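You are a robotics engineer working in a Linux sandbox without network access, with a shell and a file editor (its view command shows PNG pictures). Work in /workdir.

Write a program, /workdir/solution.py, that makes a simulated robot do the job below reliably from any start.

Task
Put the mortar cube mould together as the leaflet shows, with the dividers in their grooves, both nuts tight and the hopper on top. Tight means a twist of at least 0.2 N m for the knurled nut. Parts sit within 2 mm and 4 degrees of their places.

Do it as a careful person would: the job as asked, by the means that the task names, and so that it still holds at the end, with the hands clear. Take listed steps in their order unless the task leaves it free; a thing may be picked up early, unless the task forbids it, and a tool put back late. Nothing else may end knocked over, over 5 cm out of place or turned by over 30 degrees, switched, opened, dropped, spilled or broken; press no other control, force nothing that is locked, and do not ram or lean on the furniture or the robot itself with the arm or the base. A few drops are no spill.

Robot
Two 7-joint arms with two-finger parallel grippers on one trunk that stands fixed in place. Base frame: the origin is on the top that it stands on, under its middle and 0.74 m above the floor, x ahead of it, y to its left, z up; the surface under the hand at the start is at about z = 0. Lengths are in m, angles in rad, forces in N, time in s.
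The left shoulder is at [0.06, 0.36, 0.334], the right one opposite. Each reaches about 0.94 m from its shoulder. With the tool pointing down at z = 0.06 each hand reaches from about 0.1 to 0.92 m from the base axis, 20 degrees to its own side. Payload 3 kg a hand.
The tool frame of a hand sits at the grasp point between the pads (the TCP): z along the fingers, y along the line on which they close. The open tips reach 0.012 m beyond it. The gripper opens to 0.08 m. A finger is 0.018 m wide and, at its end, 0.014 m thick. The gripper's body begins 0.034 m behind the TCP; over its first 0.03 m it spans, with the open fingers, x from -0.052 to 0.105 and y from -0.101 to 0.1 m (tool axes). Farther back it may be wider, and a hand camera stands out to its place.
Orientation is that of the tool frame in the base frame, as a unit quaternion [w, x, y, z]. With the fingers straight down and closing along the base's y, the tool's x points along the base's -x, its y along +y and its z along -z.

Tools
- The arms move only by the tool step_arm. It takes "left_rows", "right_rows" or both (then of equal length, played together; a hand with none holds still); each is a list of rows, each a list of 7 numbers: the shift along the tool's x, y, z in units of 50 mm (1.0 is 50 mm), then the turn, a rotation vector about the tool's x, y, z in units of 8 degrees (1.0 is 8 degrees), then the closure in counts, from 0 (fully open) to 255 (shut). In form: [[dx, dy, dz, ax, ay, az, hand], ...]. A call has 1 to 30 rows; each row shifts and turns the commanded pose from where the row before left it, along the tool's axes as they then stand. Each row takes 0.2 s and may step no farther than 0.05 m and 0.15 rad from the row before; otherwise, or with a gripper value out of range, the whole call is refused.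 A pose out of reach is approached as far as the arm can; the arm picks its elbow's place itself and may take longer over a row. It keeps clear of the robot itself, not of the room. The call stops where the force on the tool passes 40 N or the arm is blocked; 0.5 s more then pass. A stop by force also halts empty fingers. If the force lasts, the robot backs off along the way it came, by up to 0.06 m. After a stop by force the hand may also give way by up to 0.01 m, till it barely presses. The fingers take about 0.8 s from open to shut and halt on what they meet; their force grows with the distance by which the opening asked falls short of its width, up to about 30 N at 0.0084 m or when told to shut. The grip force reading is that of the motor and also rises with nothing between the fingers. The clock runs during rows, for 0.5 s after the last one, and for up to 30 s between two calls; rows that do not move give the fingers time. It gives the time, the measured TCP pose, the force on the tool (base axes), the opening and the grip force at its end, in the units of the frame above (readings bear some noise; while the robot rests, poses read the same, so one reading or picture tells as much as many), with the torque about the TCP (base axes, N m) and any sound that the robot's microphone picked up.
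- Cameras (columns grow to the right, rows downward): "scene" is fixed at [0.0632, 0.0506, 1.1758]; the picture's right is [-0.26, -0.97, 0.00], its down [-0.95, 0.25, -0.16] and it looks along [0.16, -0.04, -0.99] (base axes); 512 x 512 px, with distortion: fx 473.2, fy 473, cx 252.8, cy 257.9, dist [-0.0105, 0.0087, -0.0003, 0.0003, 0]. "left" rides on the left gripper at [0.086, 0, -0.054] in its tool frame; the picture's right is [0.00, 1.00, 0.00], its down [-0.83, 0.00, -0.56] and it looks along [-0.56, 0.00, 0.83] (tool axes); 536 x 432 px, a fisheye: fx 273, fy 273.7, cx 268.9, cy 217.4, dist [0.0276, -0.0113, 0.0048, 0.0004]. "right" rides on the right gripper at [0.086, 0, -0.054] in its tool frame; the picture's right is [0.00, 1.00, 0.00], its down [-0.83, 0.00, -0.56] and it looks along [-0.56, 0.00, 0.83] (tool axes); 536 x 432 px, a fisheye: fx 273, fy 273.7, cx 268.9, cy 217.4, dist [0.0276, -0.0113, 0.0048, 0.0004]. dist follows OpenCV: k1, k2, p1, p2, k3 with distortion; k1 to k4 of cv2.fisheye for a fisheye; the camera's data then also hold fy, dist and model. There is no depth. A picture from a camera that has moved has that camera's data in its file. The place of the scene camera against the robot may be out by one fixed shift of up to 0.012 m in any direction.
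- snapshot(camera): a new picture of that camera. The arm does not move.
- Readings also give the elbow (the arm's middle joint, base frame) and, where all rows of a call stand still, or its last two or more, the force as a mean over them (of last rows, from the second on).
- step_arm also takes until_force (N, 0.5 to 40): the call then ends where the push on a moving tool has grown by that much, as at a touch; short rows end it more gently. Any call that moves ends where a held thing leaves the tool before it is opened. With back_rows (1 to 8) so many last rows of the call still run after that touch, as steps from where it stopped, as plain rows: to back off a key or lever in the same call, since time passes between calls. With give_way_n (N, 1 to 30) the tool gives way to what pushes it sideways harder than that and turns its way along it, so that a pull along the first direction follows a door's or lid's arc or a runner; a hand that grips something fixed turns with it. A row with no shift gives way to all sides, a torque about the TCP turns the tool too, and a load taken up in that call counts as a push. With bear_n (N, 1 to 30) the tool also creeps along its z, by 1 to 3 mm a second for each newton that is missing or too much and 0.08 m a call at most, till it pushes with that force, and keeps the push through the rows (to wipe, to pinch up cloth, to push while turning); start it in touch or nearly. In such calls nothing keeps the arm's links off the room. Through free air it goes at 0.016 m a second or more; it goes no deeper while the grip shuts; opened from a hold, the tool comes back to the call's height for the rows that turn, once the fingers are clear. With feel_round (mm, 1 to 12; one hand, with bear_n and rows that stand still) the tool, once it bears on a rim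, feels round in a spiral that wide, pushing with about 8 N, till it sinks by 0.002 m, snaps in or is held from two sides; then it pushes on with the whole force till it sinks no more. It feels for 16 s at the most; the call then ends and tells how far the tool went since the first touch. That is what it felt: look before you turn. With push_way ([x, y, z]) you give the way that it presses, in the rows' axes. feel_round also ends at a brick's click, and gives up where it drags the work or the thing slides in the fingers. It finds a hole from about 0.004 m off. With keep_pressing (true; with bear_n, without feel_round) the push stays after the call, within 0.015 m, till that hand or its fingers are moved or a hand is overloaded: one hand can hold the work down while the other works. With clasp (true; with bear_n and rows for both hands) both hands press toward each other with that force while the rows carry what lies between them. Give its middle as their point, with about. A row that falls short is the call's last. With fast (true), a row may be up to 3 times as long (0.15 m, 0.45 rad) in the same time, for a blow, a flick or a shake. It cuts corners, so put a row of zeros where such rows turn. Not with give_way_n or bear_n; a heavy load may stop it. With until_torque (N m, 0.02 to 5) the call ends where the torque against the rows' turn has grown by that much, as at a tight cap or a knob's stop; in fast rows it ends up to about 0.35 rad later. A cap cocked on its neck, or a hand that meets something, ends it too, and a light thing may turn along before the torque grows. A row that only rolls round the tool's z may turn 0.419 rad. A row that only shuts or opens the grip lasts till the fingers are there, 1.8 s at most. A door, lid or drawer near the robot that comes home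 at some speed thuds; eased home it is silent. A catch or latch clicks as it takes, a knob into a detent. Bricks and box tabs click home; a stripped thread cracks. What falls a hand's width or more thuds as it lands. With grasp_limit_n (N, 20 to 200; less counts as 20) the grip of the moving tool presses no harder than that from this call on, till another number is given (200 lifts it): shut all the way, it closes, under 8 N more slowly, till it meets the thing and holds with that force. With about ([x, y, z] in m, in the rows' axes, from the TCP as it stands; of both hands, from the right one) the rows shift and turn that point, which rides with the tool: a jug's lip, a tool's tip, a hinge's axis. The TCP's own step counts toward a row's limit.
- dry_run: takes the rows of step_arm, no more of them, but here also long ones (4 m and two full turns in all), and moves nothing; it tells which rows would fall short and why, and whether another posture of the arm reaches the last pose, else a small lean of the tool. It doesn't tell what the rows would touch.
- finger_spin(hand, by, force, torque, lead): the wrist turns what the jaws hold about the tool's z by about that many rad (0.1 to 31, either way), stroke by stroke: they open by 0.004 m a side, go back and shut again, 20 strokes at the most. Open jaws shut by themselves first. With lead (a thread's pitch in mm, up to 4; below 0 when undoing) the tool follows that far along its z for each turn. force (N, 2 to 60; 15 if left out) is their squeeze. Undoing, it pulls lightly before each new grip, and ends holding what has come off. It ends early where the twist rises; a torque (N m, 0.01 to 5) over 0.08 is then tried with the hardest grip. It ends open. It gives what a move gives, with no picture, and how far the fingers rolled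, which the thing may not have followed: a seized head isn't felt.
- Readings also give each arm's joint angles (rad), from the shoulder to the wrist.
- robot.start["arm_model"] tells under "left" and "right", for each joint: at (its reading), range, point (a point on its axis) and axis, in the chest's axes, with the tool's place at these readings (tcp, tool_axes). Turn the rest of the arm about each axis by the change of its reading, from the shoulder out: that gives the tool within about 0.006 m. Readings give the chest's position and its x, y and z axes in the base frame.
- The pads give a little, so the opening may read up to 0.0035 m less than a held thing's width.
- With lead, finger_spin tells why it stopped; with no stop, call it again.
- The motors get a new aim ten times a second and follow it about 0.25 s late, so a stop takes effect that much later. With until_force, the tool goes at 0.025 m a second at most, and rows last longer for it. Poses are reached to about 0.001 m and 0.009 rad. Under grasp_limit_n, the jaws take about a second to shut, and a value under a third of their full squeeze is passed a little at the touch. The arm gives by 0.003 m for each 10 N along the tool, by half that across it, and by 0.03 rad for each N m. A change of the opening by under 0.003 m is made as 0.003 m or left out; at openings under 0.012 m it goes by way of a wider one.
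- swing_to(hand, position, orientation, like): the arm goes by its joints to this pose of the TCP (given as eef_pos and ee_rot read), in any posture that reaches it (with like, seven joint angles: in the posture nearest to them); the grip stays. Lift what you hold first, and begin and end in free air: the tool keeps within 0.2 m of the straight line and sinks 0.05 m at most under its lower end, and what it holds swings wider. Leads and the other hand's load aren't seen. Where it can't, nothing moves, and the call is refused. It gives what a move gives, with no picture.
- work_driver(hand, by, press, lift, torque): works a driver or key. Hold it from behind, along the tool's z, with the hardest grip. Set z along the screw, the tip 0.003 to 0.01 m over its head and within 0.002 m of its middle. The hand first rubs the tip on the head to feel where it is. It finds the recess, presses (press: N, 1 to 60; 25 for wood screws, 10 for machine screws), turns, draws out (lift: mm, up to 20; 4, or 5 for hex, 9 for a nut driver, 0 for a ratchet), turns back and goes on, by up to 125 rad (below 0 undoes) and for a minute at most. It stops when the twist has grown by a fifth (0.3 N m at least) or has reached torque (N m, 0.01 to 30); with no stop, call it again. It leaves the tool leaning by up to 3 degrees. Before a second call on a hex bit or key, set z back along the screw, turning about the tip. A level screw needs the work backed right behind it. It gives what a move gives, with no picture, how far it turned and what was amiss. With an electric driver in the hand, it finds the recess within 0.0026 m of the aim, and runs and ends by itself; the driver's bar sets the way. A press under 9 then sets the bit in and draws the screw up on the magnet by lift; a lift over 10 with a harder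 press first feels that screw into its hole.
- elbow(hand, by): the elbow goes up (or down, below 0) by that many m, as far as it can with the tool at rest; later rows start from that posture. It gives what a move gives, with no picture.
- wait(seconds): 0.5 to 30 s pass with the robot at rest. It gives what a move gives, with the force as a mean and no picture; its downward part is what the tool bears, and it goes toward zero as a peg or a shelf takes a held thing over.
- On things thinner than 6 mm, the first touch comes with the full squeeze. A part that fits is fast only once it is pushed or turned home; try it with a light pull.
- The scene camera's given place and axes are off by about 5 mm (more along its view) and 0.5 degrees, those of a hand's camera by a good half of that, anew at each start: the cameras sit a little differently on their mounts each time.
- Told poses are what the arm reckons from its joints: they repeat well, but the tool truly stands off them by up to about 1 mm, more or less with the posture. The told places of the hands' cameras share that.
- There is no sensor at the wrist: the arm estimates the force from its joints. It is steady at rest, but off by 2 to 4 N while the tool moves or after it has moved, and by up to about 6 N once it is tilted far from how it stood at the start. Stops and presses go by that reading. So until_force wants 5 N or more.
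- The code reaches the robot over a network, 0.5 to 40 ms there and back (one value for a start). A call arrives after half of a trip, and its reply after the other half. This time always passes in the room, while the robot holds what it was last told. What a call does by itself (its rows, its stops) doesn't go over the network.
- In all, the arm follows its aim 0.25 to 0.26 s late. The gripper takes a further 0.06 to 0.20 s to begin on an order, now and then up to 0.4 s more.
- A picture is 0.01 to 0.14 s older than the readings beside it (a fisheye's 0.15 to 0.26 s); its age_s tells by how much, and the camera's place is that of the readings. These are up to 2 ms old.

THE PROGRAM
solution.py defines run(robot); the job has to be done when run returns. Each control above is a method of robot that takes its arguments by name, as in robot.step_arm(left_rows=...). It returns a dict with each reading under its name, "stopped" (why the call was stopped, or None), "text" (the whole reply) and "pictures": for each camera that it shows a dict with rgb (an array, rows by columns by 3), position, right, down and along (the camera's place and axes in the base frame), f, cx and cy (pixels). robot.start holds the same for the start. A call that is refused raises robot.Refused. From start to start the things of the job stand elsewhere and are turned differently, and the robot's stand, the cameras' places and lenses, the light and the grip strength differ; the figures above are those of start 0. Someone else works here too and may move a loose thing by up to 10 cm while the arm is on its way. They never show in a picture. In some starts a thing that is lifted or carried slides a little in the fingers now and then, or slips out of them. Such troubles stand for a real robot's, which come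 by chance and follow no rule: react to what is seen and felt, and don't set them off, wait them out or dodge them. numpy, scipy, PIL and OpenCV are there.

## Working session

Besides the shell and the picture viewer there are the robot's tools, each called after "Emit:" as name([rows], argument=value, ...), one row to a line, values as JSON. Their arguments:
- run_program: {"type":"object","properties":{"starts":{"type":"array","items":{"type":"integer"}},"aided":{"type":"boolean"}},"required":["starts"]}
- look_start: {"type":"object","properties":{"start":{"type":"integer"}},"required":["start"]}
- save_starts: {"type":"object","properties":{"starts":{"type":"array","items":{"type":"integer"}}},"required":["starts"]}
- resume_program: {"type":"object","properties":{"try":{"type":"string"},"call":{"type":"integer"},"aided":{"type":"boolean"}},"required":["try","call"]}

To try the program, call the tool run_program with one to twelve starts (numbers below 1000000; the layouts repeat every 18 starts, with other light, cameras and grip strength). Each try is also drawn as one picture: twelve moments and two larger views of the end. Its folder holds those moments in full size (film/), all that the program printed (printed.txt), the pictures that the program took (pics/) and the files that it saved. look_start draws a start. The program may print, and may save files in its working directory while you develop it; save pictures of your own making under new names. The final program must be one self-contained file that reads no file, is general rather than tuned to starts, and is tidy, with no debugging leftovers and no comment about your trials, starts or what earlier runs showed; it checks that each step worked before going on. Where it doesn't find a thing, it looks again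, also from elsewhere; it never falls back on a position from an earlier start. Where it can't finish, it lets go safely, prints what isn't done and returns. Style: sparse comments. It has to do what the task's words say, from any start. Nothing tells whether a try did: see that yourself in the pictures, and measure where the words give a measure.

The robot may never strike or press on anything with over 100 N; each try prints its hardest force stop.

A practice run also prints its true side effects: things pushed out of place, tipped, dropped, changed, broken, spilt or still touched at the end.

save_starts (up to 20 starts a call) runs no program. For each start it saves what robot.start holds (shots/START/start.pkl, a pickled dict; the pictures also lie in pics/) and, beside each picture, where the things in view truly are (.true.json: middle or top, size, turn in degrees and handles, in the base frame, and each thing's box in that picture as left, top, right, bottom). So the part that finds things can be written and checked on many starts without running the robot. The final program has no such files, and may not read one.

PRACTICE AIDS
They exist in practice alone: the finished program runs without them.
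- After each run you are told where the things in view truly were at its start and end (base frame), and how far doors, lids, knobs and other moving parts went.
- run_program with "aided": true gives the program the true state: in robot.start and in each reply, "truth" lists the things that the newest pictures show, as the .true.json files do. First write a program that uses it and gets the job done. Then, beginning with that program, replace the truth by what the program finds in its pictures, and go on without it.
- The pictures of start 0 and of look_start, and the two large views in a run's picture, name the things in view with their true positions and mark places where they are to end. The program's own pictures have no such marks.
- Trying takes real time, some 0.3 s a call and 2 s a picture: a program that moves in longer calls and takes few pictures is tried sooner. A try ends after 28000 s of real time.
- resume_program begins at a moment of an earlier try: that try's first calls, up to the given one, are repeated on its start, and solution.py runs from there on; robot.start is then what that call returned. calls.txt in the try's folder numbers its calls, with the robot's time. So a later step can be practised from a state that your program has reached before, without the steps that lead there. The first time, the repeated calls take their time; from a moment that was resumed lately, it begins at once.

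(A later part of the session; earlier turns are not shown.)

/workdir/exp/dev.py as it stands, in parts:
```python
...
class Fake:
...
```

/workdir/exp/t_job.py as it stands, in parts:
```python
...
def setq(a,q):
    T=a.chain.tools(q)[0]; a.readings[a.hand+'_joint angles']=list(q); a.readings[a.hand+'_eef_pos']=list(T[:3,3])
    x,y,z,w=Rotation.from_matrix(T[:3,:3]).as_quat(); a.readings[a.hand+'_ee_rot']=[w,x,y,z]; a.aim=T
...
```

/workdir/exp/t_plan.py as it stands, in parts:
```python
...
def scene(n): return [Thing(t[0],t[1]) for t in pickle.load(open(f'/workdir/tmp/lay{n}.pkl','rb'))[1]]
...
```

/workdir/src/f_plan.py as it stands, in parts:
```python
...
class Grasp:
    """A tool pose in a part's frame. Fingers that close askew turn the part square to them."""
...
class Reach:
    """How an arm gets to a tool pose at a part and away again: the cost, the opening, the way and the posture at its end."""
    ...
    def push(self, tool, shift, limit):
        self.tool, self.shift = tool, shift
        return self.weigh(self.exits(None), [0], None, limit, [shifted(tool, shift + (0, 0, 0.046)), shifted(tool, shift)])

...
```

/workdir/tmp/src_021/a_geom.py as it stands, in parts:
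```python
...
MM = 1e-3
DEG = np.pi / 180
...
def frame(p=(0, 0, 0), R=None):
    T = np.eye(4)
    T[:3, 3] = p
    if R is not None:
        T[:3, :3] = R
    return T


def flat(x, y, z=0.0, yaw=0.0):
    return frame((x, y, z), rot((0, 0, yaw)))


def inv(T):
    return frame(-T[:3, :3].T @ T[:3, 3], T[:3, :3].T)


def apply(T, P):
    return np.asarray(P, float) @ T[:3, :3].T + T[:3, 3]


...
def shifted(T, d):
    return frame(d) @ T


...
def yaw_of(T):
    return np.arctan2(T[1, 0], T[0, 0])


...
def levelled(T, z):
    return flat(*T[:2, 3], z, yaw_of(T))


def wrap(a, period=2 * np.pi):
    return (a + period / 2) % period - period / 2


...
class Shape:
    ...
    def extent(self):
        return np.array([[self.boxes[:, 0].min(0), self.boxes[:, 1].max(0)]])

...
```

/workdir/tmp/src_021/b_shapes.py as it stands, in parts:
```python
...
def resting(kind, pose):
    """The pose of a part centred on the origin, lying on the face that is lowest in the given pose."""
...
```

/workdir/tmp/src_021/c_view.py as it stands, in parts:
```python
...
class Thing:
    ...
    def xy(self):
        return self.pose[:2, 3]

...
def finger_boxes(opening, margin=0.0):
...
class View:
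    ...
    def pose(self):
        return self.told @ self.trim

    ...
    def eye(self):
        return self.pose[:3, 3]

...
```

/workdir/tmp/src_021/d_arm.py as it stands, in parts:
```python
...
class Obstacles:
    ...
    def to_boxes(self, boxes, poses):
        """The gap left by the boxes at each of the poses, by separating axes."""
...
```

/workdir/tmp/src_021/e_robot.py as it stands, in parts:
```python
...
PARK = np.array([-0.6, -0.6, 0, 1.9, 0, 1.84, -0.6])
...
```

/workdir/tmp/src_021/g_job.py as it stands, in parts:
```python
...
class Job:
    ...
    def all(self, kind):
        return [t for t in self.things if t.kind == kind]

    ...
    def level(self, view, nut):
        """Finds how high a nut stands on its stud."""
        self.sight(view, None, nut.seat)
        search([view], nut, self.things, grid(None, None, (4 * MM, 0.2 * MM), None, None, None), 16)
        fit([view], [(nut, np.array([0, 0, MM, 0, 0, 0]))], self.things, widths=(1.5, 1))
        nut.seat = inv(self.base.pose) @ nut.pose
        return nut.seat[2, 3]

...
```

```bash
cd /workdir && awk '/c1414 plan/{f=1} f{print; n++} n>20{exit}' runs/021_start46/log.txt | cut -c1-200; grep -n 'force\b' runs/021_start46/log.txt | grep -i 'stopped' | grep -v touch | cut -c1-260; cat src/b_shapes.py; cat tmp/see.py tmp/top.py
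```

```text
## c1414 plan clamp bar left 9.4 from [385 319] grasp [44 -6] pitch 0 skew 0 to [406.4 366.4 68.3][35.2 -84.9 35.2] cpu 2
c1415 3087s swing_to l n=0  p=[451.3 400.0 161.5] F=[-1.2 0.7 -1.1] Tz=0.15 w=0.04 J=[0.05 -0.13 -0.02 2.77 1.79 0.16 -0.93] dq=0.01
c1416 3090s swing_to l n=0  p=[373.7 363.8 102.8] F=[1.3 0.5 -1.3] Tz=-0.04 w=0.04 J=[-0.99 0.04 0.67 2.80 1.02 0.89 0.41] dq=0.10
c1417 3091s step_arm l n=1  p=[373.9 363.8 102.8] F=[1.3 0.3 -1.2] Tz=-0.04 w=0.04
c1418 3092s wait l n=0 seconds=0.5 p=[373.9 363.9 102.8] F=[1.4 0.6 -1.2] Tz=-0.05 w=0.04
snap s281 left
# confirm clamp bar  [384.7 320.3 10.0][-67.9 -71.3 71.3] [0.60 610.50]
c1420 3095s step_arm l n=3 until_force=10 p=[373.7 363.8 42.2] F=[1.0 -0.2 -1.3] Tz=0.05 w=0.04
c1421 3096s wait l n=0 seconds=0.5 p=[373.6 363.9 42.2] F=[1.0 -0.4 -1.5] Tz=0.06 w=0.04
snap s282 left
# confirm clamp bar  [385.3 320.3 10.0][-67.9 -71.4 71.4] [0.44 833.42]
c1423 3097s step_arm l n=1 until_force=10 p=[373.7 364.3 16.3] F=[1.3 -0.4 -2.1] Tz=-0.06 w=0.04
c1424 3098s wait l n=0 seconds=0.5 p=[373.6 364.4 16.4] F=[1.2 -0.3 -1.9] Tz=-0.06 w=0.04
snap s283 left
# confirm clamp bar  [385.6 320.5 10.0][-67.9 -71.4 71.4] [0.35 851.86]
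c1426 3100s step_arm l n=1  p=[373.6 364.4 16.5] F=[1.0 -1.0 -0.6] Tz=-0.01 w=0.01
c1427 3100s step_arm l n=1  p=[373.6 364.4 16.5] F=[1.1 0.0 -2.0] Tz=-0.03 w=0.039
## c1427 TROUBLE Missing('the clamp bar was missed by the fingers')
c1428 3102s step_arm l n=4  p=[373.2 363.1 102.3] F=[0.6 0.5 -2.7] Tz=0.01 w=0.039
c1429 3104s swing_to l n=0  p=[385.9 361.4 197.5] F=[0.3 1.1 -1.5] Tz=0.0 w=0.039 J=[-0.28 -0.34 0.04 2.83 0.73 0.96 0.79] dq=0.00
c1430 3105s wait l n=0 seconds=0.5 p=[386.0 361.6 197.3] F=[0.5 1.0 -1.4] Tz=0.0 w=0.039
852:c602 1021s step_arm l n=16 until_force=7 p=[-52.6 216.4 33.4] F=[-1.0 -0.6 1.0] Tz=0.19 w=0.0 | stopped in row 16 (left hand): the force on the tool passed its limit at 40 N (the readings are from after the stop); the commanded pose is now the measured one
977:c718 1338s step_arm l n=16 until_force=7 p=[-55.4 215.9 33.1] F=[-0.5 1.0 -2.0] Tz=0.17 w=0.0 | stopped in row 16 (left hand): the force on the tool passed its limit at 40 N (the readings are from after the stop); the commanded pose is now the measured one
1030:c767 1483s step_arm l n=16 until_force=7 p=[-55.6 215.4 33.1] F=[-1.3 0.0 0.5] Tz=0.19 w=0.0 | stopped in row 16 (left hand): the force on the tool passed its limit at 53 N (the readings are from after the stop); the commanded pose is now the measured one
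1081:c814 1624s step_arm l n=16 until_force=7 p=[-55.1 217.8 33.2] F=[-1.9 -0.2 -1.1] Tz=0.17 w=0.0 | stopped in row 16 (left hand): the force on the tool passed its limit at 40 N (the readings are from after the stop); the commanded pose is now the measured o


# ---------------------------------------------------------------- the kit and the hand, in mm

PLATE = 15
STUD_X, STUD_TOP, DOWEL_Y, DOWEL_TOP = 98, 76, 54, 28
WALL_HEIGHT = 40
GROOVES = (-72, -24, 24, 72)
RACK_SLOTS = (-57, -19, 19, 57)
RACK_FLOOR = 6
SHEET = (420, 297)
SHEET_LEAN = 54 * DEG


def base_shape():
    s = Shape()
    s.box((-118.9, 118.9), (-74.2, 74.2), (0, PLATE))
    s.loop(rectangle(118.9, 74.2), PLATE)
    s.loop(rectangle(119.6, 74.8), 0.3)
    for x in (STUD_X, -STUD_X):
        s.rod(x, 0, PLATE + 1, STUD_TOP - 1, 2.85)
        s.box((x - 2.1, x + 2.1), (-2.1, 2.1), (PLATE, STUD_TOP))
        for y in (DOWEL_Y, -DOWEL_Y):
            s.rod(x, y, PLATE, DOWEL_TOP - 3, 2.9)
            s.ring(x, y, DOWEL_TOP, 1.7)
            s.box((x - 2, x + 2), (y - 2, y + 2), (PLATE, DOWEL_TOP - 2))
    s.hull = s.boxes + np.array([[-1, -1, 0], [1, 1, 0]]) * MM
    return s


def wall_shape(grooved):
    """A wall with grooves in none of its faces, in the +y one or in both."""
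    s = Shape()
    grooves = [p for g in GROOVES for p in ((g - 4.45, 7), (g - 4.45, 4), (g + 4.45, 4), (g + 4.45, 7))]
    front, back = ([(-109, 7), *grooves * (grooved > k), (109, 7)] for k in range(2))
    s.prism(front + [(-x, -y) for x, y in back], 0, WALL_HEIGHT)
    s.box((-109, 109), (-4 if grooved > 1 else -7, 4 if grooved else 7), (0, WALL_HEIGHT))
    for a, b in zip([-109] + [g + 4.45 for g in GROOVES], [g - 4.45 for g in GROOVES] + [109]):
        s.box((a, b), (-7, 7), (0, WALL_HEIGHT))
    for x in (STUD_X, -STUD_X):
        s.ring(x, 0, WALL_HEIGHT, 3.25)
    return s


def divider_shape():
    s = Shape(1.5)
    s.box((-22.3, 22.3), (-3.85, 3.85), (0, 40))
    s.prism(rectangle(22.3, 3.85), 0, 40)
    return s


def rack_shape():
    s = Shape()
    s.box((-29.8, 29.8), (-77.9, 77.9), (0, RACK_FLOOR))
    s.loop(rectangle(29.8, 77.9), 0)
    for a, b in zip([-77.9] + [y + 4.5 for y in RACK_SLOTS], [y - 4.5 for y in RACK_SLOTS] + [77.9]):
        s.box((-29.8, 29.8), (a, b), (0, 18))
        s.loop([(29.8, a), (29.8, b), (-29.8, b), (-29.8, a)], 18)
    return s


def clamp_shape():
    s = Shape()
    s.box((-68.3, 68.3), (-10, 10), (8, 18))
    s.loop(rectangle(68.3, 10), 18)
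    s.ring(0, 0, 18, 3.25)
    for p in rectangle(68.3, 10):
        s.line((*p, 0), (*p, 18))
    for e in (1, -1):
        s.box((e * 62.3, e * 68.3), (-10, 10), (0, 18))
        s.line((-62.3, e * 10, 8), (62.3, e * 10, 8))
        s.loop([(e * 62.3, 10), (e * 68.3, 10), (e * 68.3, -10), (e * 62.3, -10)], 0)
    s.hull = s.boxes
    return s


def nut_shape():
    s, r = Shape(1.5), 13.2
    s.ring(0, 0, 17, r - 0.3)
    s.ring(0, 0, 0.3, r - 0.3)
    s.ring(0, 0, 17, 3)
    s.rod(0, 0, 1, 16, r)
    for a in np.arange(15, 90, 15) * DEG:
        x, y = (r - 0.3) * np.cos(a), (r - 0.3) * np.sin(a)
        s.box((-x, x), (-y, y), (0.3, 17))
    return s


def hopper_shape():
    s = Shape()
    s.prism(rectangle(71, 50), 10, 39)
    s.prism(rectangle(68.1, 47), 7, 39)
    s.loop(rectangle(83, 64.7), 10)
    for e in (1, -1):
        s.box((e * 68.1, e * 71), (-50, 50), (7, 39))
        s.box((-71, 71), (e * 47, e * 50), (7, 39))
        s.box((e * 68.1, e * 83), (-64.7, 64.7), (7, 10))
        s.box((-83, 83), (e * 47, e * 64.7), (7, 10))
        s.box((-83, 83), (e * 62.5, e * 64.7), (0, 10))
        s.line((-83, e * 65.3, 0), (83, e * 65.3, 0))
        s.line((e * 83, -62, 7), (e * 83, 62, 7))
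    s.hull = s.boxes
    return s


def leaflet_shape():
    """The sheet on its stand: x runs from its foot to the back; the stand is taken as stairs."""
    s = Shape(4.0)
    w, back, top = SHEET[0] / 2, SHEET[1] * np.cos(SHEET_LEAN), SHEET[1] * np.sin(SHEET_LEAN)
    corners = [(0, -w, 3), (0, w, 3), (back, w, top + 3), (back, -w, top + 3)]
    for a, b in zip(corners, corners[1:] + corners[:1]):
        s.line(a, b)
    for k in np.arange(1, 12) / 12:
        s.box((k * back + 4, back), (-w + 2, w - 2), (0, k * top))
    return s


SHAPES = {"base": base_shape(), "wall": wall_shape(0), "side wall": wall_shape(1), "middle wall": wall_shape(2),
          "divider": divider_shape(), "rack": rack_shape(), "clamp bar": clamp_shape(), "nut": nut_shape(),
          "hopper": hopper_shape(), "leaflet": leaflet_shape()}
REVERSIBLE = ("middle wall", "side wall", "divider", "nut")


def resting(kind, pose):
    """The pose of a part centred on the origin, lying on the face that is lowest in the given pose."""
    up = np.argmax(np.abs(pose[2, :3]))
    z, x = np.eye(3)[up] * np.sign(pose[2, up]), np.eye(3)[0 if up else 2]
    T = frame(R=np.array([x, np.cross(z, x), z]))
    corners = apply(T, SHAPES[kind].extent()[0])
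    return shifted(T, -np.r_[corners.mean(0)[:2], corners[:, 2].min()])


def righted(kind, pose):
    """The same place of a part, with its top upward if it is alike both ways up."""
    if kind in REVERSIBLE and pose[2, 2] < 0:
        pose = pose @ frame((0, 0, SHAPES[kind].extent()[0, 1, 2])) @ pitched(np.pi)
    if kind == "nut":
        pose = pose @ flat(0, 0, 0, np.arctan2(pose[2, 1], pose[2, 0]) if tilt_of(pose) > 0.1 else -yaw_of(pose))
    return pose


def settled(kind, pose):
    """The pose with the lowest face made level and the middle kept."""
    middle, up = SHAPES[kind].extent()[0].mean(0), pose[:3, :3] @ resting(kind, pose)[2, :3]
    R = rot(unit(np.cross(up, (0, 0, 1))) * np.arccos(min(up[2], 1))) @ pose[:3, :3]
    return frame(apply(pose, middle) - R @ middle, R)


def grounded(kind, pose):
    return raised(pose, -lowest(SHAPES[kind].extent(), pose[None])[0])


def lowest(boxes, poses):
    up = poses[:, None, 2, :3]
    return poses[:, 2, 3] + np.minimum(up * boxes[:, 0], up * boxes[:, 1]).sum(2).min(1)


def boxes_of(*rows):
    s = Shape()
    for row in rows:
        s.box(*row)
    return s.boxes


# A finger from its pad outward: half width, from and to along the closing line, from and to along the tool.
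FINGER = [(9, 0, 15, -12, 12), (10, 6, 22, -24, -4), (11, 10, 28, -40, -18), (11, 0, 28, -40, -32)]
PALM = boxes_of(((-32, 29), (-104, 104), (-110, -35)))
HAND = boxes_of(((-22, 22), (-103, 103), (-107, -35)), ((-53, 33), (-24, 24), (-110, -34)),
                ((62, 108), (-19, 19), (-85, -44)), ((30, 70), (-10, 10), (-100, -55)))
MAST = boxes_of(((-50, 50), (-32, 32), (0, 55)), ((-32, 32), (-50, 50), (0, 55)), ((-38, 38), (-34, 34), (0, 100)),
                ((-110, 73), (-29, 29), (98, 135)), ((-55, 20), (-26, 26), (130, 300)),
                ((-95, -10), (-26, 26), (300, 500)), ((-180, -45), (-35, 35), (500, 1000)),
                ((-900, -100), (-20, 20), (0, 1000)))
PEDESTAL = boxes_of(((-150, 45), (-96, 96), (0, 16)), ((-135, 55), (-72, 72), (0, 95)))
LEAFLET_SHEET = boxes_of(((0, SHEET[1] + 4), (-SHEET[0] / 2 - 2, SHEET[0] / 2 + 2), (-60, 3)))
LEAFLET_STAND = boxes_of(((120, 260), (-SHEET[0] / 2, SHEET[0] / 2), (0, 170)))
ROOM_WALL = boxes_of(((0, 500), (-2000, 2000), (-500, 2000)))
# see.py run scale cols n n n ... : snapshots with the world model laid over
exec(open('/workdir/exp/dev.py').read())
def world(run,n,arms):
    tr,ts=pickle.load(open(f'{run}/w{n:03d}.pkl','rb')); out=[]
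    for h in arms: arms[h].trim[:],arms[h].bench[:]=tr[h]
    for k,p,h,s,*_ in ts:
        t=Thing(k,p); t.seat=s; t.hand=h and arms[h]; out.append(t)
    return out
if __name__=='__main__':
    run=glob.glob('/workdir/runs/'+sys.argv[1])[0]; arms=fake_arms(int(run.split('start')[1])); ims=[]
    for n in map(int,sys.argv[4:]):
        things=world(run,n,arms); v=load(f'{run}/s{n:03d}.pkl',arms)
        ims.append(overlay(v,[t for t in things if not t.hand or t.hand.hand==v.hand],float(sys.argv[2])))
    sheet(ims,int(sys.argv[3]))
exec(open('/workdir/exp/t_plan.py').read().split("if __name__")[0])
S=330
def top(things,title=''):
    im=np.full((int(.95*S),int(1.5*S),3),255,np.uint8)
    def draw(boxes,T,c,fill=False):
        for b in boxes:
            P=apply(T,[(b[0,0],b[0,1],0),(b[1,0],b[0,1],0),(b[1,0],b[1,1],0),(b[0,0],b[1,1],0)])
            uv=np.rint(np.c_[.75-P[:,1],.8-P[:,0]]*S*8).astype(np.int32)
            (cv2.fillPoly(im,[uv],c,cv2.LINE_AA,3) if fill else cv2.polylines(im,[uv],True,c,1,cv2.LINE_AA,3))
    for t in things: draw(t.shape.extent(),t.pose,{'middle wall':(0,0,0),'side wall':(200,0,200),'base':(0,150,0),'leaflet':(200,200,0),'clamp bar':(0,0,255),'hopper':(255,0,0)}.get(t.kind,(0,160,200)),'wall' in t.kind)
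    draw(MAST[:3],np.eye(4),(128,)*3)
    for y in(.36,-.36): draw(PEDESTAL,flat(.06,y),(128,)*3)
    cv2.putText(im,title,(4,14),0,.5,(0,0,0)); im[:,-1]=im[-1]=0
    return im
if __name__=='__main__':
    sheet([top(scene(int(n)),n) for n in sys.argv[1:]],3)
```

```bash
cd /workdir && cat src/a_geom.py; cat exp/t_job.py; cat tmp/d6.py; cat mk.sh res.sh
```

```text
"""Assembles the six-gang mortar cube mould with two arms and their hand cameras."""
import copy
import itertools

import cv2
import numpy as np
from scipy.optimize import least_squares
from scipy.spatial import cKDTree
from scipy.spatial.transform import Rotation

MM = 1e-3
DEG = np.pi / 180
HANDS = ("left", "right")


# ---------------------------------------------------------------- frames

def rot(v):
    return cv2.Rodrigues(np.array(v, float))[0]


def rotvec(R):
    return Rotation.from_matrix(R[:3, :3]).as_rotvec()


def frame(p=(0, 0, 0), R=None):
    T = np.eye(4)
    T[:3, 3] = p
    if R is not None:
        T[:3, :3] = R
    return T


def flat(x, y, z=0.0, yaw=0.0):
    return frame((x, y, z), rot((0, 0, yaw)))


def inv(T):
    return frame(-T[:3, :3].T @ T[:3, 3], T[:3, :3].T)


def apply(T, P):
    return np.asarray(P, float) @ T[:3, :3].T + T[:3, 3]


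def nudge(v):
    return frame(v[:3], rot(v[3:]))


def six(T):
    return np.r_[T[:3, 3], rotvec(T)]


def shifted(T, d):
    return frame(d) @ T


def raised(T, dz):
    return frame((0, 0, dz)) @ T


def spun(T, angle):
    return frame(T[:3, 3], rot((0, 0, angle)) @ T[:3, :3])


def yaw_of(T):
    return np.arctan2(T[1, 0], T[0, 0])


def tilt_of(T):
    return np.arccos(np.clip(T[2, 2], -1, 1))


def levelled(T, z):
    return flat(*T[:2, 3], z, yaw_of(T))


def wrap(a, period=2 * np.pi):
    return (a + period / 2) % period - period / 2


def apart(A, B):
    return np.linalg.norm(A[:3, 3] - B[:3, 3]), np.linalg.norm(rotvec(A[:3, :3].T @ B[:3, :3]))


def between(A, B, s):
    turn = rotvec(A[:3, :3].T @ B[:3, :3])
    return frame(A[:3, 3] + s * (B[:3, 3] - A[:3, 3]), A[:3, :3] @ rot(s * turn))


def unit(v):
    return v / (np.linalg.norm(v, axis=-1, keepdims=True) + 1e-12)


HALF_TURN = flat(0, 0, 0, np.pi)
DOWN = frame(R=np.diag([-1.0, 1.0, -1.0]))


def pitched(a):
    return frame(R=rot((0, a, 0)))


class Shape:
    """Boxes (for sight lines and clearance) and edges (for fitting) of a rigid thing, given in mm."""

    def __init__(self, spacing=2.0):
        self.spacing = spacing
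        self.boxes = np.zeros((0, 2, 3))
        self.points = np.zeros((0, 3))
        self.tangents = np.zeros((0, 3))
        self.edge_ids = np.zeros(0, int)
        self.radii = np.zeros(0)
        self.hull = None

    def bounds(self):
        return self.extent() if self.hull is None else self.hull

    def extent(self):
        return np.array([[self.boxes[:, 0].min(0), self.boxes[:, 1].max(0)]])

    def join(self, other, T):
        """Takes in another shape whose frame T lies square to this one's."""
        self.boxes = np.concatenate([self.boxes, np.sort(apply(T, other.boxes), axis=1)])
        self.points = np.vstack([self.points, apply(T, other.points)])
        self.tangents = np.vstack([self.tangents, other.tangents @ T[:3, :3].T])
        self.edge_ids = np.r_[self.edge_ids, other.edge_ids + self.edge_ids.max(initial=-1) + 1]
        self.radii = np.r_[self.radii, other.radii]

    def box(self, x, y, z):
        corners = np.sort(np.array([x, y, z], float).T, axis=0) * MM
        self.boxes = np.concatenate([self.boxes, corners[None]])

    def _add(self, points, tangents, radius=0.0):
        n = len(points)
        self.points = np.vstack([self.points, points * MM])
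        self.tangents = np.vstack([self.tangents, unit(np.broadcast_to(tangents, (n, 3)))])
        self.edge_ids = np.r_[self.edge_ids, np.full(n, self.edge_ids.max(initial=-1) + 1)]
        self.radii = np.r_[self.radii, np.full(n, radius * MM)]

    def line(self, a, b, radius=0.0):
        a, b = np.array(a, float), np.array(b, float)
        n = max(1, int(np.linalg.norm(b - a) / self.spacing - 0.37))
        self._add(a + np.outer((np.arange(n) + 1) / (n + 1), b - a), b - a, radius)

    def loop(self, outline, z):
        for a, b in zip(outline, outline[1:] + outline[:1]):
            self.line((*a, z), (*b, z))

    def prism(self, outline, z0, z1):
        self.loop(outline, z0)
        self.loop(outline, z1)
        for p in outline:
            self.line((*p, z0), (*p, z1))

    def ring(self, x, y, z, r):
        n = max(14, int(2 * np.pi * r / self.spacing))
        a = np.arange(n) * 2 * np.pi / n
        self._add(np.c_[x + r * np.cos(a), y + r * np.sin(a), np.full(n, z)],
                  np.c_[-np.sin(a), np.cos(a), np.zeros(n)])

    def rod(self, x, y, z0, z1, r):
        for side in (r, -r):
            self.line((x, y, z0), (x, y, z1), side)

    def outline_from(self, eye):
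        """Edge points, with those of round rods moved to the outline seen from eye."""
        sight = self.points - eye
        return self.points + self.radii[:, None] * unit(np.cross(self.tangents, sight))


def rectangle(a, b):
    return [(a, b), (-a, b), (-a, -b), (a, -b)]


def hidden_by(boxes, T, eye, P, shrink=0.25 * MM):
    """Which points lie behind one of the boxes, whose frame is T."""
    back = inv(T)
    e = apply(back, eye)
    d = (apply(back, P) - e).T
    d = (1 / np.where(np.abs(d) < 1e-9, 1e-9, d)).astype(np.float32)
    low, high = (boxes[:, 0] + shrink - e).astype(np.float32), (boxes[:, 1] - shrink - e).astype(np.float32)
    near, far = 0, 1
    for k in range(3):
        t0, t1 = low[:, k, None] * d[k], high[:, k, None] * d[k]
        near, far = np.maximum(near, np.minimum(t0, t1)), np.minimum(far, np.maximum(t0, t1))
    return (near < far).any(0)
# offline: plans and routes of the whole job, with arms that teleport
exec(open('/workdir/exp/t_plan.py').read().split("if __name__")[0])
def setq(a,q):
    T=a.chain.tools(q)[0]; a.readings[a.hand+'_joint angles']=list(q); a.readings[a.hand+'_eef_pos']=list(T[:3,3])
    x,y,z,w=Rotation.from_matrix(T[:3,:3]).as_quat(); a.readings[a.hand+'_ee_rot']=[w,x,y,z]; a.aim=T
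SW=[0,0.]
def _swing(a,q): SW[0]+=1; SW[1]+=np.abs(q-a.q)[:6].max(); setq(a,q)
Arm.swing=_swing
def slide(a,*Ts):
    for T in Ts:
        A=a.pose; n=int(apart(A,T)[0]/.02)+1
        for k in range(n): setq(a,a.chain.follow(a.q,between(A,T,(k+1)/n))[0][0])
def sim(n,things=None,steps=STEPS):
    job=Job(Fake(n)); job.things=things or scene(n); job.floor=0; t0=time.time(); line=f'{n}:'; SW[:]=0,0; slow=0
    for a in job.arms: setq(a,PARK)
    if cramp(apply(job.base.pose,[(.098,0,0),(-.098,0,0)])).max()>.04: job.base.pose=shove_plan(job,job.base).place; line+=' baseshove'
    for kind,seats in steps:
        seats=list(seats); line+=f' | {kind[:3]}'
        for _ in range(8):
            if not seats: break
            t1=time.time(); p=Planner(job,kind,seats).best(); slow=max(slow,time.time()-t1)
            if p is None:
                t=[t for t in job.all(kind) if t.seat is None][0]; line+=f' NONE{t.xy}'; t.seat=seats.pop(0); t.pose=job.base.pose@t.seat; continue
            if p.put is None:
                line+=' SHOVE'
                try: job.go(p.arm,p.pick.q)
                except Trouble: line+='NOWAY'
                p.thing.pose=p.place; continue
            a,t,g=p.arm,p.thing,p.grasp.held; pit=round(np.arcsin(g[2,0])/DEG)
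            line+=f' {a.hand[0].upper()}{p.cost:.1f}'+(f'p{pit}' if pit else '')+(f'o{g[0,3]*1e3:.0f}' if abs(g[0,3])>.01 else '')+('f' if abs(p.pick.q[4])>1.5 else '')+('F' if abs(p.put.q[4])>1.5 else '')+(f'w{np.hypot(*p.pick.way[-1][:2])*100:.0f}' if len(p.pick.way)>2 else '')+(f's{p.grasp.skew}' if p.grasp.skew else '')+('>' if p.seat is None else '')
            def go(q,tag):
                try: job.go(a,q); return ''
                except Trouble: setq(a.other,PARK); setq(a,q); return ' NOWAY'+tag
            line+=go(p.pick.q,'1'); a.readings[a.hand+'_gripper_width']=p.grasp.width
            a.held=t; t.hand=a; t.pose=inv(g)
            line+=go(p.put.q,'2'); a.readings[a.hand+'_gripper_width']=p.put.opening
            a.held=t.hand=None; t.seat=p.seat; t.pose=p.place if p.seat is None else job.base.pose@p.seat
            slide(a,raised(t.pose@g,.07))
            if p.seat is None: t.pose=righted(kind,grounded(kind,settled(kind,t.pose))); t.astray=True
            if p.seat is not None: seats=[s for s in seats if np.linalg.norm(s[:3,3]-p.seat[:3,3])>MM]
    print(line,f'| {time.time()-t0:.0f}s max plan {slow:.0f}s swings {SW[0]} {SW[1]:.0f}rad',flush=True)
if __name__=='__main__':
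    for n in map(int,sys.argv[1:]): sim(n)
import sys; __name__='x'
exec(open('/workdir/exp/t_job.py').read().split("if __name__=='__main__':\n    for n")[0])
for n in map(int,sys.argv[1:]):
  for step,R in ((1,(1,0,0)),(2,(1,0,0)),(2,(0,1,0)),(4,(1,0,0)),(4,(2,0,0)),(5,(0,1,0))):
    kind=STEPS[step][0]; ts=scene(n); rng=np.random.default_rng(n+step); t=[t for t in ts if t.kind==kind][0]
    ts=[u for u in ts if u is t or u.kind!=kind and 'wall' not in u.kind]
    job=Job(Fake(n)); job.things=ts; job.floor=0; room=job.room(job.arms[0],t)
    while True:
        t.pose=righted(kind,flat(rng.uniform(.2,.5),rng.uniform(-.35,.35),0,rng.uniform(0,7))@resting(kind,frame(R=rot(np.array(R)*np.pi/2))))
        if room.all.to_boxes(t.shape.extent(),t.pose[None])[0]>0: break
    print(R,t.xy,end=' '); sim(n,ts,[(kind,STEPS[step][1][:1])])
#!/bin/sh
cd /workdir; cat src/*.py exp/rec.py exp/rec2.py "$@" > solution.py; python -m pyflakes solution.py 2>/dev/null | head; python -m py_compile solution.py
#!/bin/sh
# res.sh 010_start21/c505 [extra.py]
cd /workdir; sed "s#RESUME#$1#" exp/res.py > tmp/res_.py; shift; ./mk.sh tmp/res_.py "$@"
```

```bash
cd /workdir && export OMP_NUM_THREADS=1 && cat exp/t_plan.py | head -40; python tmp/top.py 4 10 0 3 5 12 13 16 6 && cp tmp/m.png tmp/m1.png; python tmp/see.py 021_start46 1 3 126 127 129 171 172 173
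```

```text
exec(open('/workdir/exp/dev.py').read())
def scene(n): return [Thing(t[0],t[1]) for t in pickle.load(open(f'/workdir/tmp/lay{n}.pkl','rb'))[1]]
if __name__=='__main__': pass
```

View /workdir/tmp/m1.png

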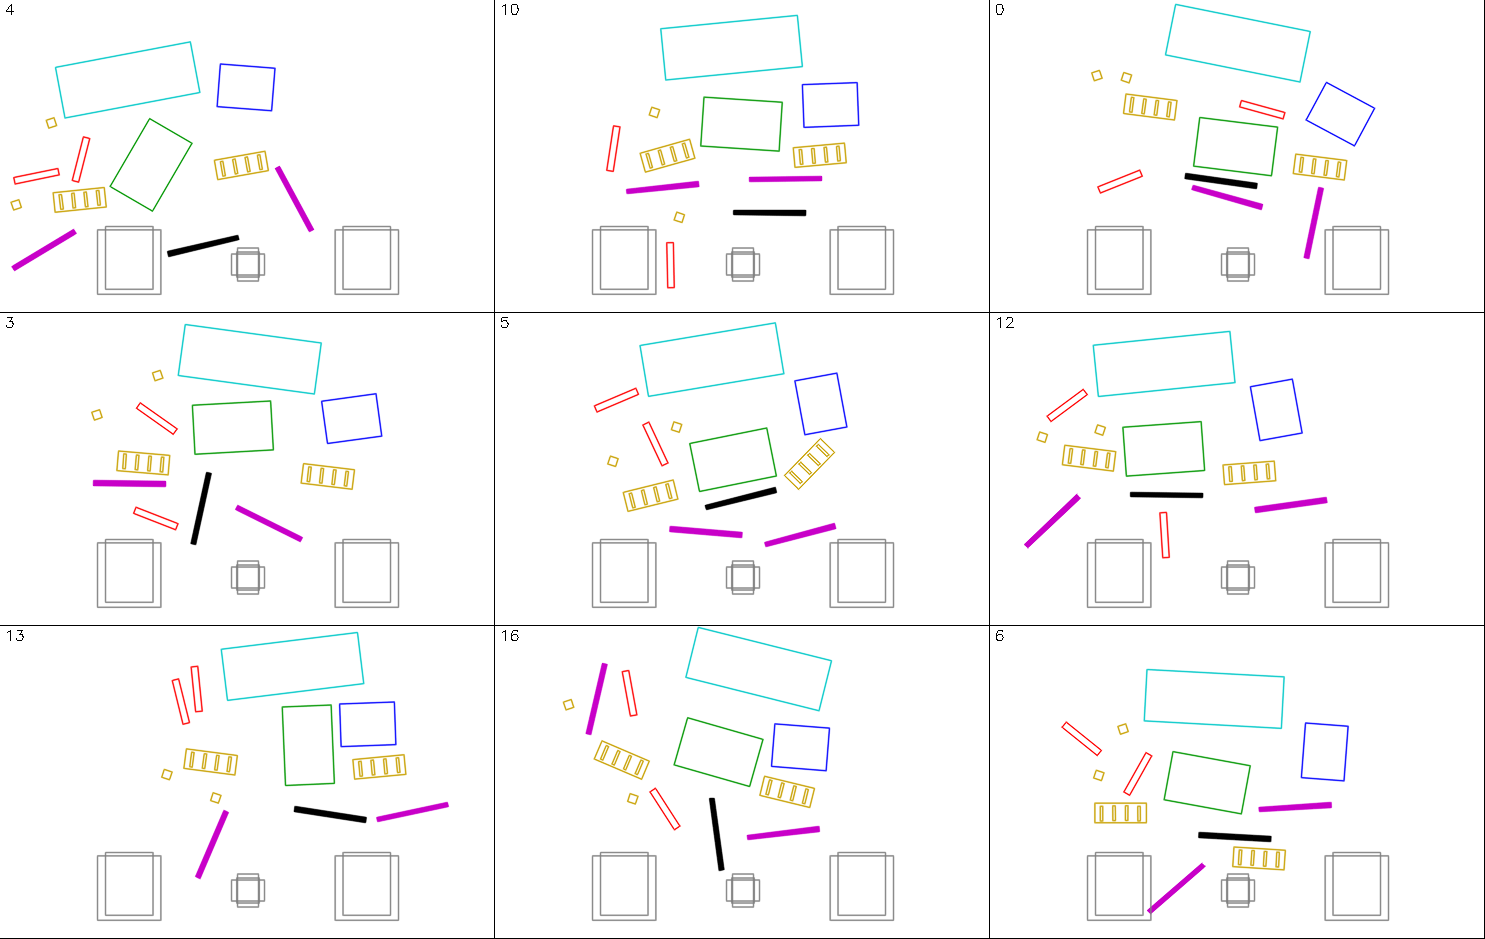

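View /workdir/tmp/m.png

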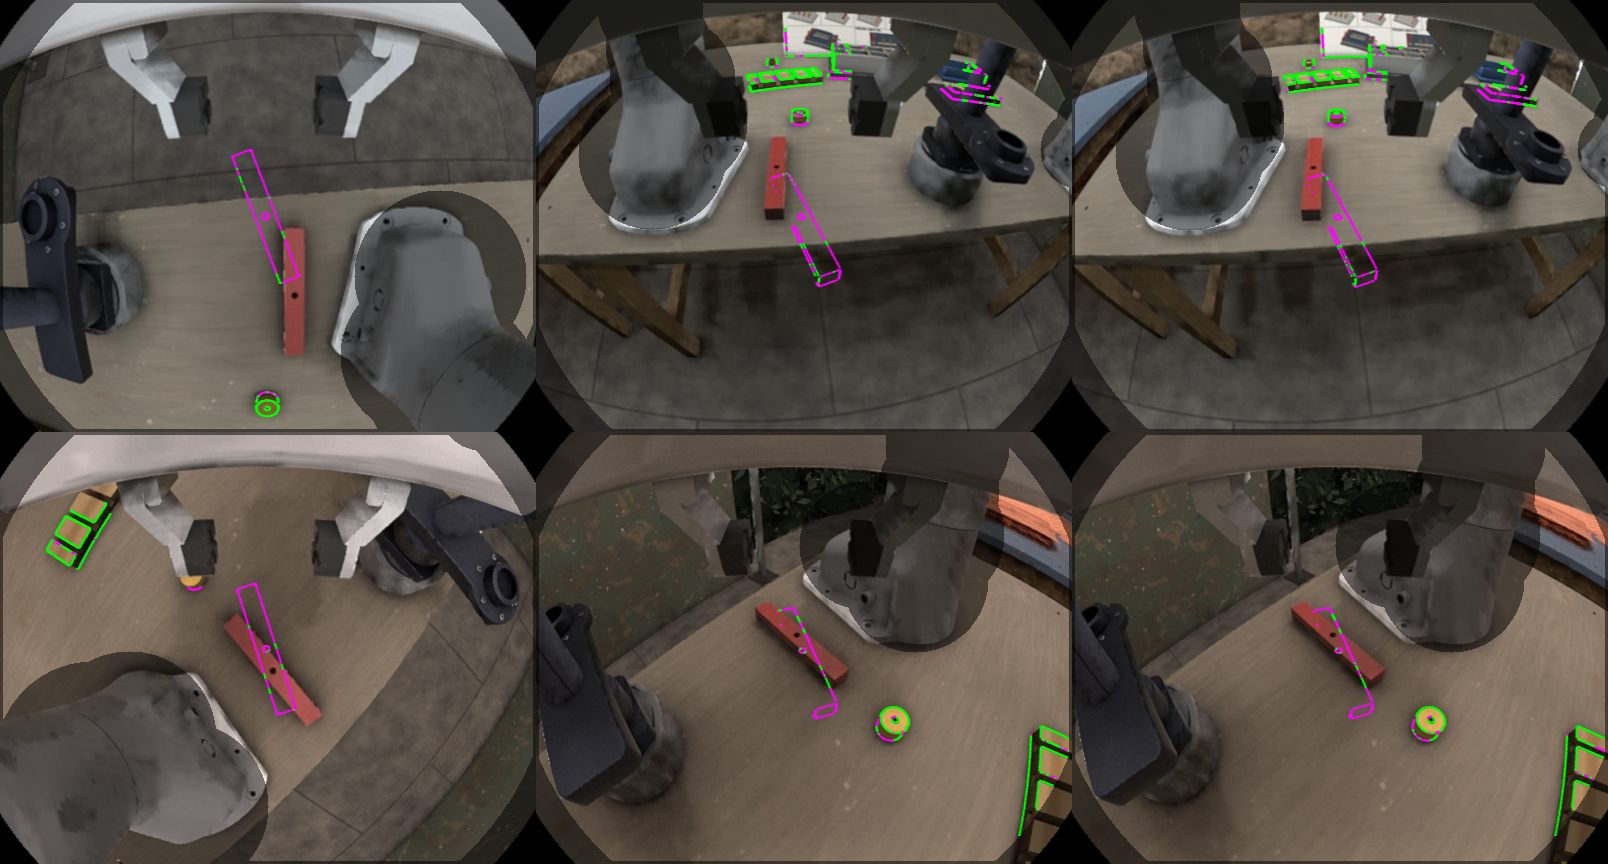

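```bash
cd /workdir && export OMP_NUM_THREADS=1 && grep -n -B32 'hunt base' runs/021_start40/log.txt | cut -c1-200 | head -24; cat exp/rec2.py | head -120; cat > tmp/s1.py <<'E'
exec(open('/workdir/exp/t_plan.py').read().split("if __name__")[0])
for t in scene(4): print(t.kind, np.round(t.pose[:3,3]*1e3), round(yaw_of(t.pose)/DEG))
E
python tmp/s1.py
```

```text
66-c63 104s wait r n=0 seconds=0.5 p=[377.1 280.4 134.1] F=[-1.2 0.9 -2.2] Tz=0.02 w=0.08
67-snap s016 right
68-# confirm base  [302.3 294.1 0.0][-0.0 0.0 -30.3] [0.94 948.89]
69-c65 107s step_arm r n=1  p=[376.3 281.1 134.0] F=[-0.8 0.7 -2.0] Tz=0.04 w=0.0
70-c66 109s step_arm r n=2 until_force=10 p=[376.5 281.1 92.5] F=[-1.0 1.4 -2.1] Tz=-0.12 w=0.0
71-c67 113s step_arm r n=16 until_force=7 p=[376.8 281.7 46.8] F=[-0.2 1.2 -0.5] Tz=-0.04 w=0.0
72-c68 116s step_arm r n=14  p=[385.1 236.2 52.2] F=[-7.9 20.5 4.9] Tz=-0.27 w=0.0
73-c69 117s step_arm r n=2  p=[385.2 235.7 52.5] F=[-4.1 15.1 -3.5] Tz=-0.2 w=0.0
74-c70 118s step_arm r n=5  p=[382.4 276.0 134.2] F=[-1.1 1.0 -1.5] Tz=-0.12 w=0.0
75-c71 120s step_arm r n=1  p=[382.5 276.0 134.0] F=[-1.2 1.1 -1.4] Tz=-0.12 w=0.0402
76-c72 121s swing_to r n=0  p=[365.6 260.5 197.2] F=[0.0 -0.8 -0.4] Tz=-0.24 w=0.0402 J=[0.73 0.84 0.38 1.21 0.23 1.45 0.97] dq=0.00
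77-c73 122s wait r n=0 seconds=0.5 p=[365.8 260.6 197.6] F=[-0.3 -0.6 -0.1] Tz=-0.26 w=0.0402
78-snap s017 right
79-c75 124s swing_to r n=0  p=[262.6 198.0 179.9] F=[-0.7 2.5 -0.8] Tz=-0.13 w=0.0402 J=[1.31 0.29 -0.08 2.15 -0.07 0.58 0.50] dq=0.03
80-c76 126s wait r n=0 seconds=0.5 p=[262.7 198.2 179.7] F=[-0.8 2.5 -0.8] Tz=-0.13 w=0.0402
81-snap s018 right
82-c78 129s swing_to r n=0  p=[387.8 197.7 179.3] F=[-1.3 1.8 -0.8] Tz=-0.03 w=0.0402 J=[0.88 0.46 0.14 1.85 0.10 0.81 -1.42] dq=0.03
83-c79 130s wait r n=0 seconds=0.5 p=[387.8 197.7 179.6] F=[-1.4 1.9 -0.8] Tz=-0.05 w=0.0402
84-snap s019 right
85-c81 132s swing_to r n=0  p=[589.1 -236.9 439.9] F=[-0.1 0.4 -0.9] Tz=-0.11 w=0.0402 J=[0.23 -0.07 -0.01 1.88 0.04 1.32 -1.00] dq=0.09
86-c82 134s swing_to r n=0  p=[329.4 -544.2 617.2] F=[0.6 1.1 -1.1] Tz=-0.08 w=0.0402 J=[-0.56 -0.60 -0.02 1.90 -0.01 1.84 -0.59] dq=0.04
87-c83 137s swing_to l n=0  p=[447.8 441.2 520.6] F=[1.1 -0.4 -2.3] Tz=0.0 w=0.08 J=[-0.21 -0.47 0.01 2.06 -0.01 1.59 -0.16] dq=0.01
88-c84 139s swing_to l n=0  p=[543.5 520.5 488.2] F=[-1.7 -0.6 -0.4] Tz=0.19 w=0.08 J=[-0.27 -0.43 0.10 2.33 -0.92 0.88 0.53] dq=0.01
89-c85 141s swing_to l n=0  p=[545.0 373.7 343.5] F=[0.2 -0.1 -0.1] Tz=0.02 w=0.08 J=[-0.27 -0.38 0.16 2.60 -1.83 0.18 1.23] dq=0.04

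def _wrap(cls,name,after):
    f=getattr(cls,name)
    def g(self,*a,**k):
        t0=_tm.process_time()
        try: r=f(self,*a,**k)
        except Trouble as e:
            after(self,repr(e),_tm.process_time()-t0,*a); raise
        after(self,r,_tm.process_time()-t0,*a); return r
    setattr(cls,name,g)
_job=[None]; _grasp=[np.eye(4)]
def _state(job): return ({a.hand:(a.trim.copy(),a.bench.copy()) for a in job.arms},[(t.kind,t.pose,t.hand and t.hand.hand,t.seat,t.astray,t.tight) for t in job.things])
def _restore(job,f):
    tr,ts=_pk.load(open(f,'rb')); job.things=[]; job.floor=0.0
    for a in job.arms: a.trim[:],a.bench[:]=tr[a.hand]
    for k,p,h,s,*more in ts:
        t=Thing(k,p); t.seat=s; job.things.append(t)
        if more: t.astray,t.tight=more
        if h: t.hand=job.arms[HANDS.index(h)]; t.hand.held=t; t.hand.closure=255
def _save(): _pk.dump(_state(_job[0]),open(f'c{_calls[0]}.pkl','wb'))
_init=Job.__init__
def _i(self,robot): _init(self,robot); _job[0]=self
Job.__init__=_i
_look=Arm.look
def _lk(self):
    _pk.dump(_state(_job[0]),open(f'w{_count[0]:03d}.pkl','wb')); return _look(self)
Arm.look=_lk
def _sv(job,r,dt):
    _pk.dump(_state(job),open('survey.pkl','wb'))
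    for a in job.arms: _log('# trim',a.hand,_six(a.trim))
    _log('# things',len(job.things),f'cpu {dt:.0f}')
_wrap(Job,'survey',_sv)
def _pl(pl,p,dt):
    _save()
    if p and not p.grasp: return _log(f'## c{_calls[0]} plan shove',pl.kind,p.arm.hand,_six(p.pick.tool),_v(p.pick.shift*1e3),_six(p.place),f'cpu {dt:.0f}')
    if p: _grasp[0]=g=p.grasp.held
    _log(f'## c{_calls[0]} plan',pl.kind,p and f"{p.arm.hand} {p.cost:.1f} from {_v(p.thing.xy*1e3,0)} grasp {_v(g[:2,3]*1e3,0)} pitch {np.arcsin(g[2,0])/DEG:.0f} skew {p.grasp.skew} "+('seat '+_v(p.seat[:2,3]*1e3,0) if p.seat is not None else 'to '+_six(p.place)),f'cpu {dt:.0f}')
_wrap(Planner,'best',_pl)
_wrap(Job,'confirm',lambda job,r,dt,v,t:_log('# confirm',t.kind,r or '',_six(t.pose),_v(support([v],t,job.things),2)))
_feel=feel
def feel(v,t,o):
    r=_feel(v,t,o); _log('# feel',t.kind,_six(t.pose@_grasp[0]),f'{r:.2f}'); return r
_sup=support; _last=[None]
def support(v,t,o=()):
    r=_sup(v,t,o); _last[0]=r,t.pose; return r
_wrap(Job,'sight',lambda job,r,dt,v,k,p:_log('# sight',_v(_last[0][0],2),_six(_last[0][1]),r if isinstance(r,str) else 'seat off '+_six(inv(_last[0][1]@p)@r)))
_wrap(Job,'line_up',lambda job,r,dt,p:_log('# part in seat frame',r if isinstance(r,str) else _six(inv(r@p.thing.pose)@p.arm.pose@p.thing.pose)))
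_wrap(Job,'check_seat',lambda job,r,dt,v,t:_log('## seated',t.kind,r or '',_six(inv(t.pose)@_last[0][1]),_v(_last[0][0],2)))
_wrap(Job,'level',lambda job,r,dt,v,t:_log('# level',r if isinstance(r,str) else f'{r*1e3:.1f}',_v(support([v],t,job.things),2)))
_wrap(Job,'tighten',lambda job,r,dt,t:(_save(),_log(f'## c{_calls[0]} tighten',r,f'cpu {dt:.0f}')))
_recover=Job.recover
def _rc(job,e):
    _save(); _log(f'## c{_calls[0]} TROUBLE',repr(e)); return _recover(job,e)
Job.recover=_rc
_run=run
def _guard(f,*a):
    try: f(*a)
    except Exception as e:
        _log('!! '+_tb.format_exc()); print('FAILED',repr(e))
    _save(); _log(f'## c{_calls[0]} end')
def run(robot): _guard(_run,robot)
_wrap(Job,'stroke',lambda job,r,dt,a,n,t,by,*_:_log('# stroke %.1f twist'%by,r if isinstance(r,str) else '%.2f'%r))
_lc=label_contrast
def label_contrast(*a):
    r=_lc(*a); _log('# label contrast',r); return r
_wrap(Job,'find_label',lambda job,r,dt:_log('## label',r,'base yaw %.0f'%(yaw_of(job.base.pose)/DEG)))
_wrap(Hunt,'best',lambda h,r,dt:_log('## hunt',h.kind,f's{_count[0]-len(h.views)}+{len(h.views)}',_six(r[0]),'up',_v(r[0][2,:3],2),'%.2f'%r[1],f'cpu {dt:.0f}'))
_wrap(Job,'shove',lambda job,r,dt,p:_log('## shoved',r,p.thing.kind,_six(p.place),_six(p.thing.pose)))
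leaflet [464. 347.   0.] 11
base [302. 294.   0.] 150
hopper [537.   6.   0.] 86
rack [300.  20.   0.] 10
rack [196. 510.   0.] 6
side wall [ 44. 618.   0.] 121
middle wall [ 57. 136.   0.] -77
side wall [ 199. -141.    0.] -152
clamp bar [267. 641.   0.] -78
clamp bar [318. 506.   0.] -14
nut [429. 596.   0.] -72
nut [181. 702.   0.] -72
divider [303.   1.   6.] 10
divider [190. 566.   6.] 7
divider [197. 491.   6.] 6
divider [202. 454.   6.] 6
divider [194. 529.   6.] 6
divider [290.  76.   6.] 10
divider [310. -36.   6.] 10
divider [297.  39.   6.] 10
```

```bash
cd /workdir && export OMP_NUM_THREADS=1 && cat exp/dev.py | head -30; cat > tmp/s2.py <<'E'
exec(open('/workdir/exp/t_job.py').read().split("if __name__=='__main__':\n    for n")[0])
ts=[t for t in scene(10) if 'wall' not in t.kind and t.kind!='divider']
job=Job(Fake(10)); job.things=ts; job.floor=0
for a in job.arms: setq(a,PARK)
th=min(job.all('clamp bar'),key=lambda t:t.xy[0]); print(th.xy,yaw_of(th.pose)/DEG)
th.pose=flat(*th.xy,0,wrap(yaw_of(th.pose),np.pi))
rest=resting(th.kind,th.pose); level=levelled(th.pose@inv(rest),0)
half = np.ptp(apply(rest, th.shape.extent()[0]), axis=0) / 2
rooms=[job.room(a,th) for a in job.arms]
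t0=time.time()
for side,off in ((0,0),(3,0),(3,.056),(3,-.056),(3,.063)):
  contact=level@flat(0,0,0,side*np.pi/2)@frame((-half[side%2],off,2.5*MM)); 
  for z in (2.5,10):
    contact[2,3]=z*MM
    out=[]
    for pitch,yaw,room in itertools.product((0,20,-20,32,-32,45,55),range(0,360,30),rooms):
        reach,tool=Reach(room,th.kind,th.pose),contact@Grasp(0,0,np.eye(4),0,0,0,yaw,pitch).pose
        while reach.own.to_boxes(finger_boxes(0),tool[None])[0]<.003: tool=shifted(tool,-.002*contact[:3,0])
        c=reach.push(tool,.035*contact[:3,0],20).cost
        if c<20: out.append((round(c,1),pitch,yaw,room.arm.hand))
    print(side,off,z,contact[:3,3].round(3),sorted(out)[:6],round(time.time()-t0),flush=True)
E
python tmp/s2.py; grep -n 'def finger_boxes' -A12 src/*.py
```

```text
import pickle,glob,sys,os,time
def _src(*fs):
    for f in fs: exec(compile(open('/workdir/'+f).read(),f,'exec'),globals())
_src(*[f[len('/workdir/'):] for f in sorted(glob.glob('/workdir/src/*.py'))])
np.set_printoptions(suppress=True,linewidth=200,precision=2)
def tool_of(rd,h):
    q=rd[h+'_ee_rot']; return frame(rd[h+'_eef_pos'],Rotation.from_quat([*q[1:],q[0]]).as_matrix())
class Fake:
    class Refused(Exception): pass
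    def __init__(s,n=0): s.start=pickle.load(open(f'/workdir/shots/{n%18}/start.pkl','rb'))
def fake_arms(n=0,robot=None):
    robot=robot or Fake(n); rd=dict(robot.start); arms={h:Arm(robot,rd,h) for h in HANDS}
    arms['left'].other,arms['right'].other=arms['right'],arms['left']; return arms
def load(f,arms):
    p=pickle.load(open(f,'rb')); h=p['cam']; a=arms[h]; a.readings.update(p['read'])
    a.robot.wait=lambda seconds:{}
    a.robot.snapshot=lambda camera:{'pictures':{h:p}}
    v=a.look(); v.name=os.path.basename(f); v.hand=h; v.truth=p.get('truth'); v.read=p['read']; return v
def overlay(v,things,sc=2,crop=None,others=None):
    im=v.rgb.astype(np.uint8)[...,::-1].copy(); im[v.free==0]//=2
    im=cv2.resize(im,None,fx=sc,fy=sc,interpolation=cv2.INTER_CUBIC)
    for t in things:
        e=Edges(v,t,others or things,2.5)
        if not len(e): continue
        at,hh=e.peaks(); ok=((np.abs(at)<1)&(hh>1.3*EDGE_FLOOR)).any(1)
        for uv,o in zip(e.uv,ok):
            cv2.circle(im,tuple(np.rint(((uv+.5)*sc-.5)*4).astype(int)),2 if sc<2 else 3,(0,255,0) if o else (255,0,255),-1,cv2.LINE_AA,2)
    if crop: im=im[int(crop[1]*sc):int(crop[3]*sc),int(crop[0]*sc):int(crop[2]*sc)]
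    return im[::-1,::-1]
def sheet(ims,cols,out='/workdir/tmp/m.png'):
[-0.    0.22] 1.2231108522428056
0 0 2.5 [-0.07  0.22  0.  ] [(np.float64(0.2), 45, 210, 'left'), (np.float64(1.2), 32, 210, 'left')] 3
0 0 10 [-0.07  0.22  0.01] [(np.float64(0.0), 55, 210, 'left'), (np.float64(0.5), 45, 210, 'left'), (np.float64(0.6), -32, 60, 'left'), (np.float64(1.4), 32, 210, 'left'), (np.float64(1.7), -32, 30, 'left'), (np.float64(3.4), -32, 90, 'left')] 7
3 0 2.5 [-0.    0.23  0.  ] [] 8
3 0 10 [-0.    0.23  0.01] [] 8
3 0.056 2.5 [0.05 0.23 0.  ] [] 9
3 0.056 10 [0.05 0.23 0.01] [] 10
3 -0.056 2.5 [-0.06  0.23  0.  ] [] 10
3 -0.056 10 [-0.06  0.23  0.01] [] 11
3 0.063 2.5 [0.06 0.23 0.  ] [] 11
3 0.063 10 [0.06 0.23 0.01] [] 12
src/c_view.py:25:def finger_boxes(opening, margin=0.0):
src/c_view.py-26-    fingers = Shape()
src/c_view.py-27-    for s in (1, -1):
src/c_view.py-28-        for x, y0, y1, z0, z1 in FINGER:
src/c_view.py-29-            inner = opening / MM / 2 + y0 - (margin if y0 else 0)
src/c_view.py-30-            fingers.box((-x - margin, x + margin), (s * inner, s * (opening / MM / 2 + y1 + margin)),
src/c_view.py-31-                        (z0, z1 + margin))
src/c_view.py-32-    return fingers.boxes
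src/c_view.py-33-
src/c_view.py-34-
src/c_view.py-35-def hand_boxes(opening):
src/c_view.py-36-    return np.concatenate([finger_boxes(opening), HAND])
src/c_view.py-37-
```

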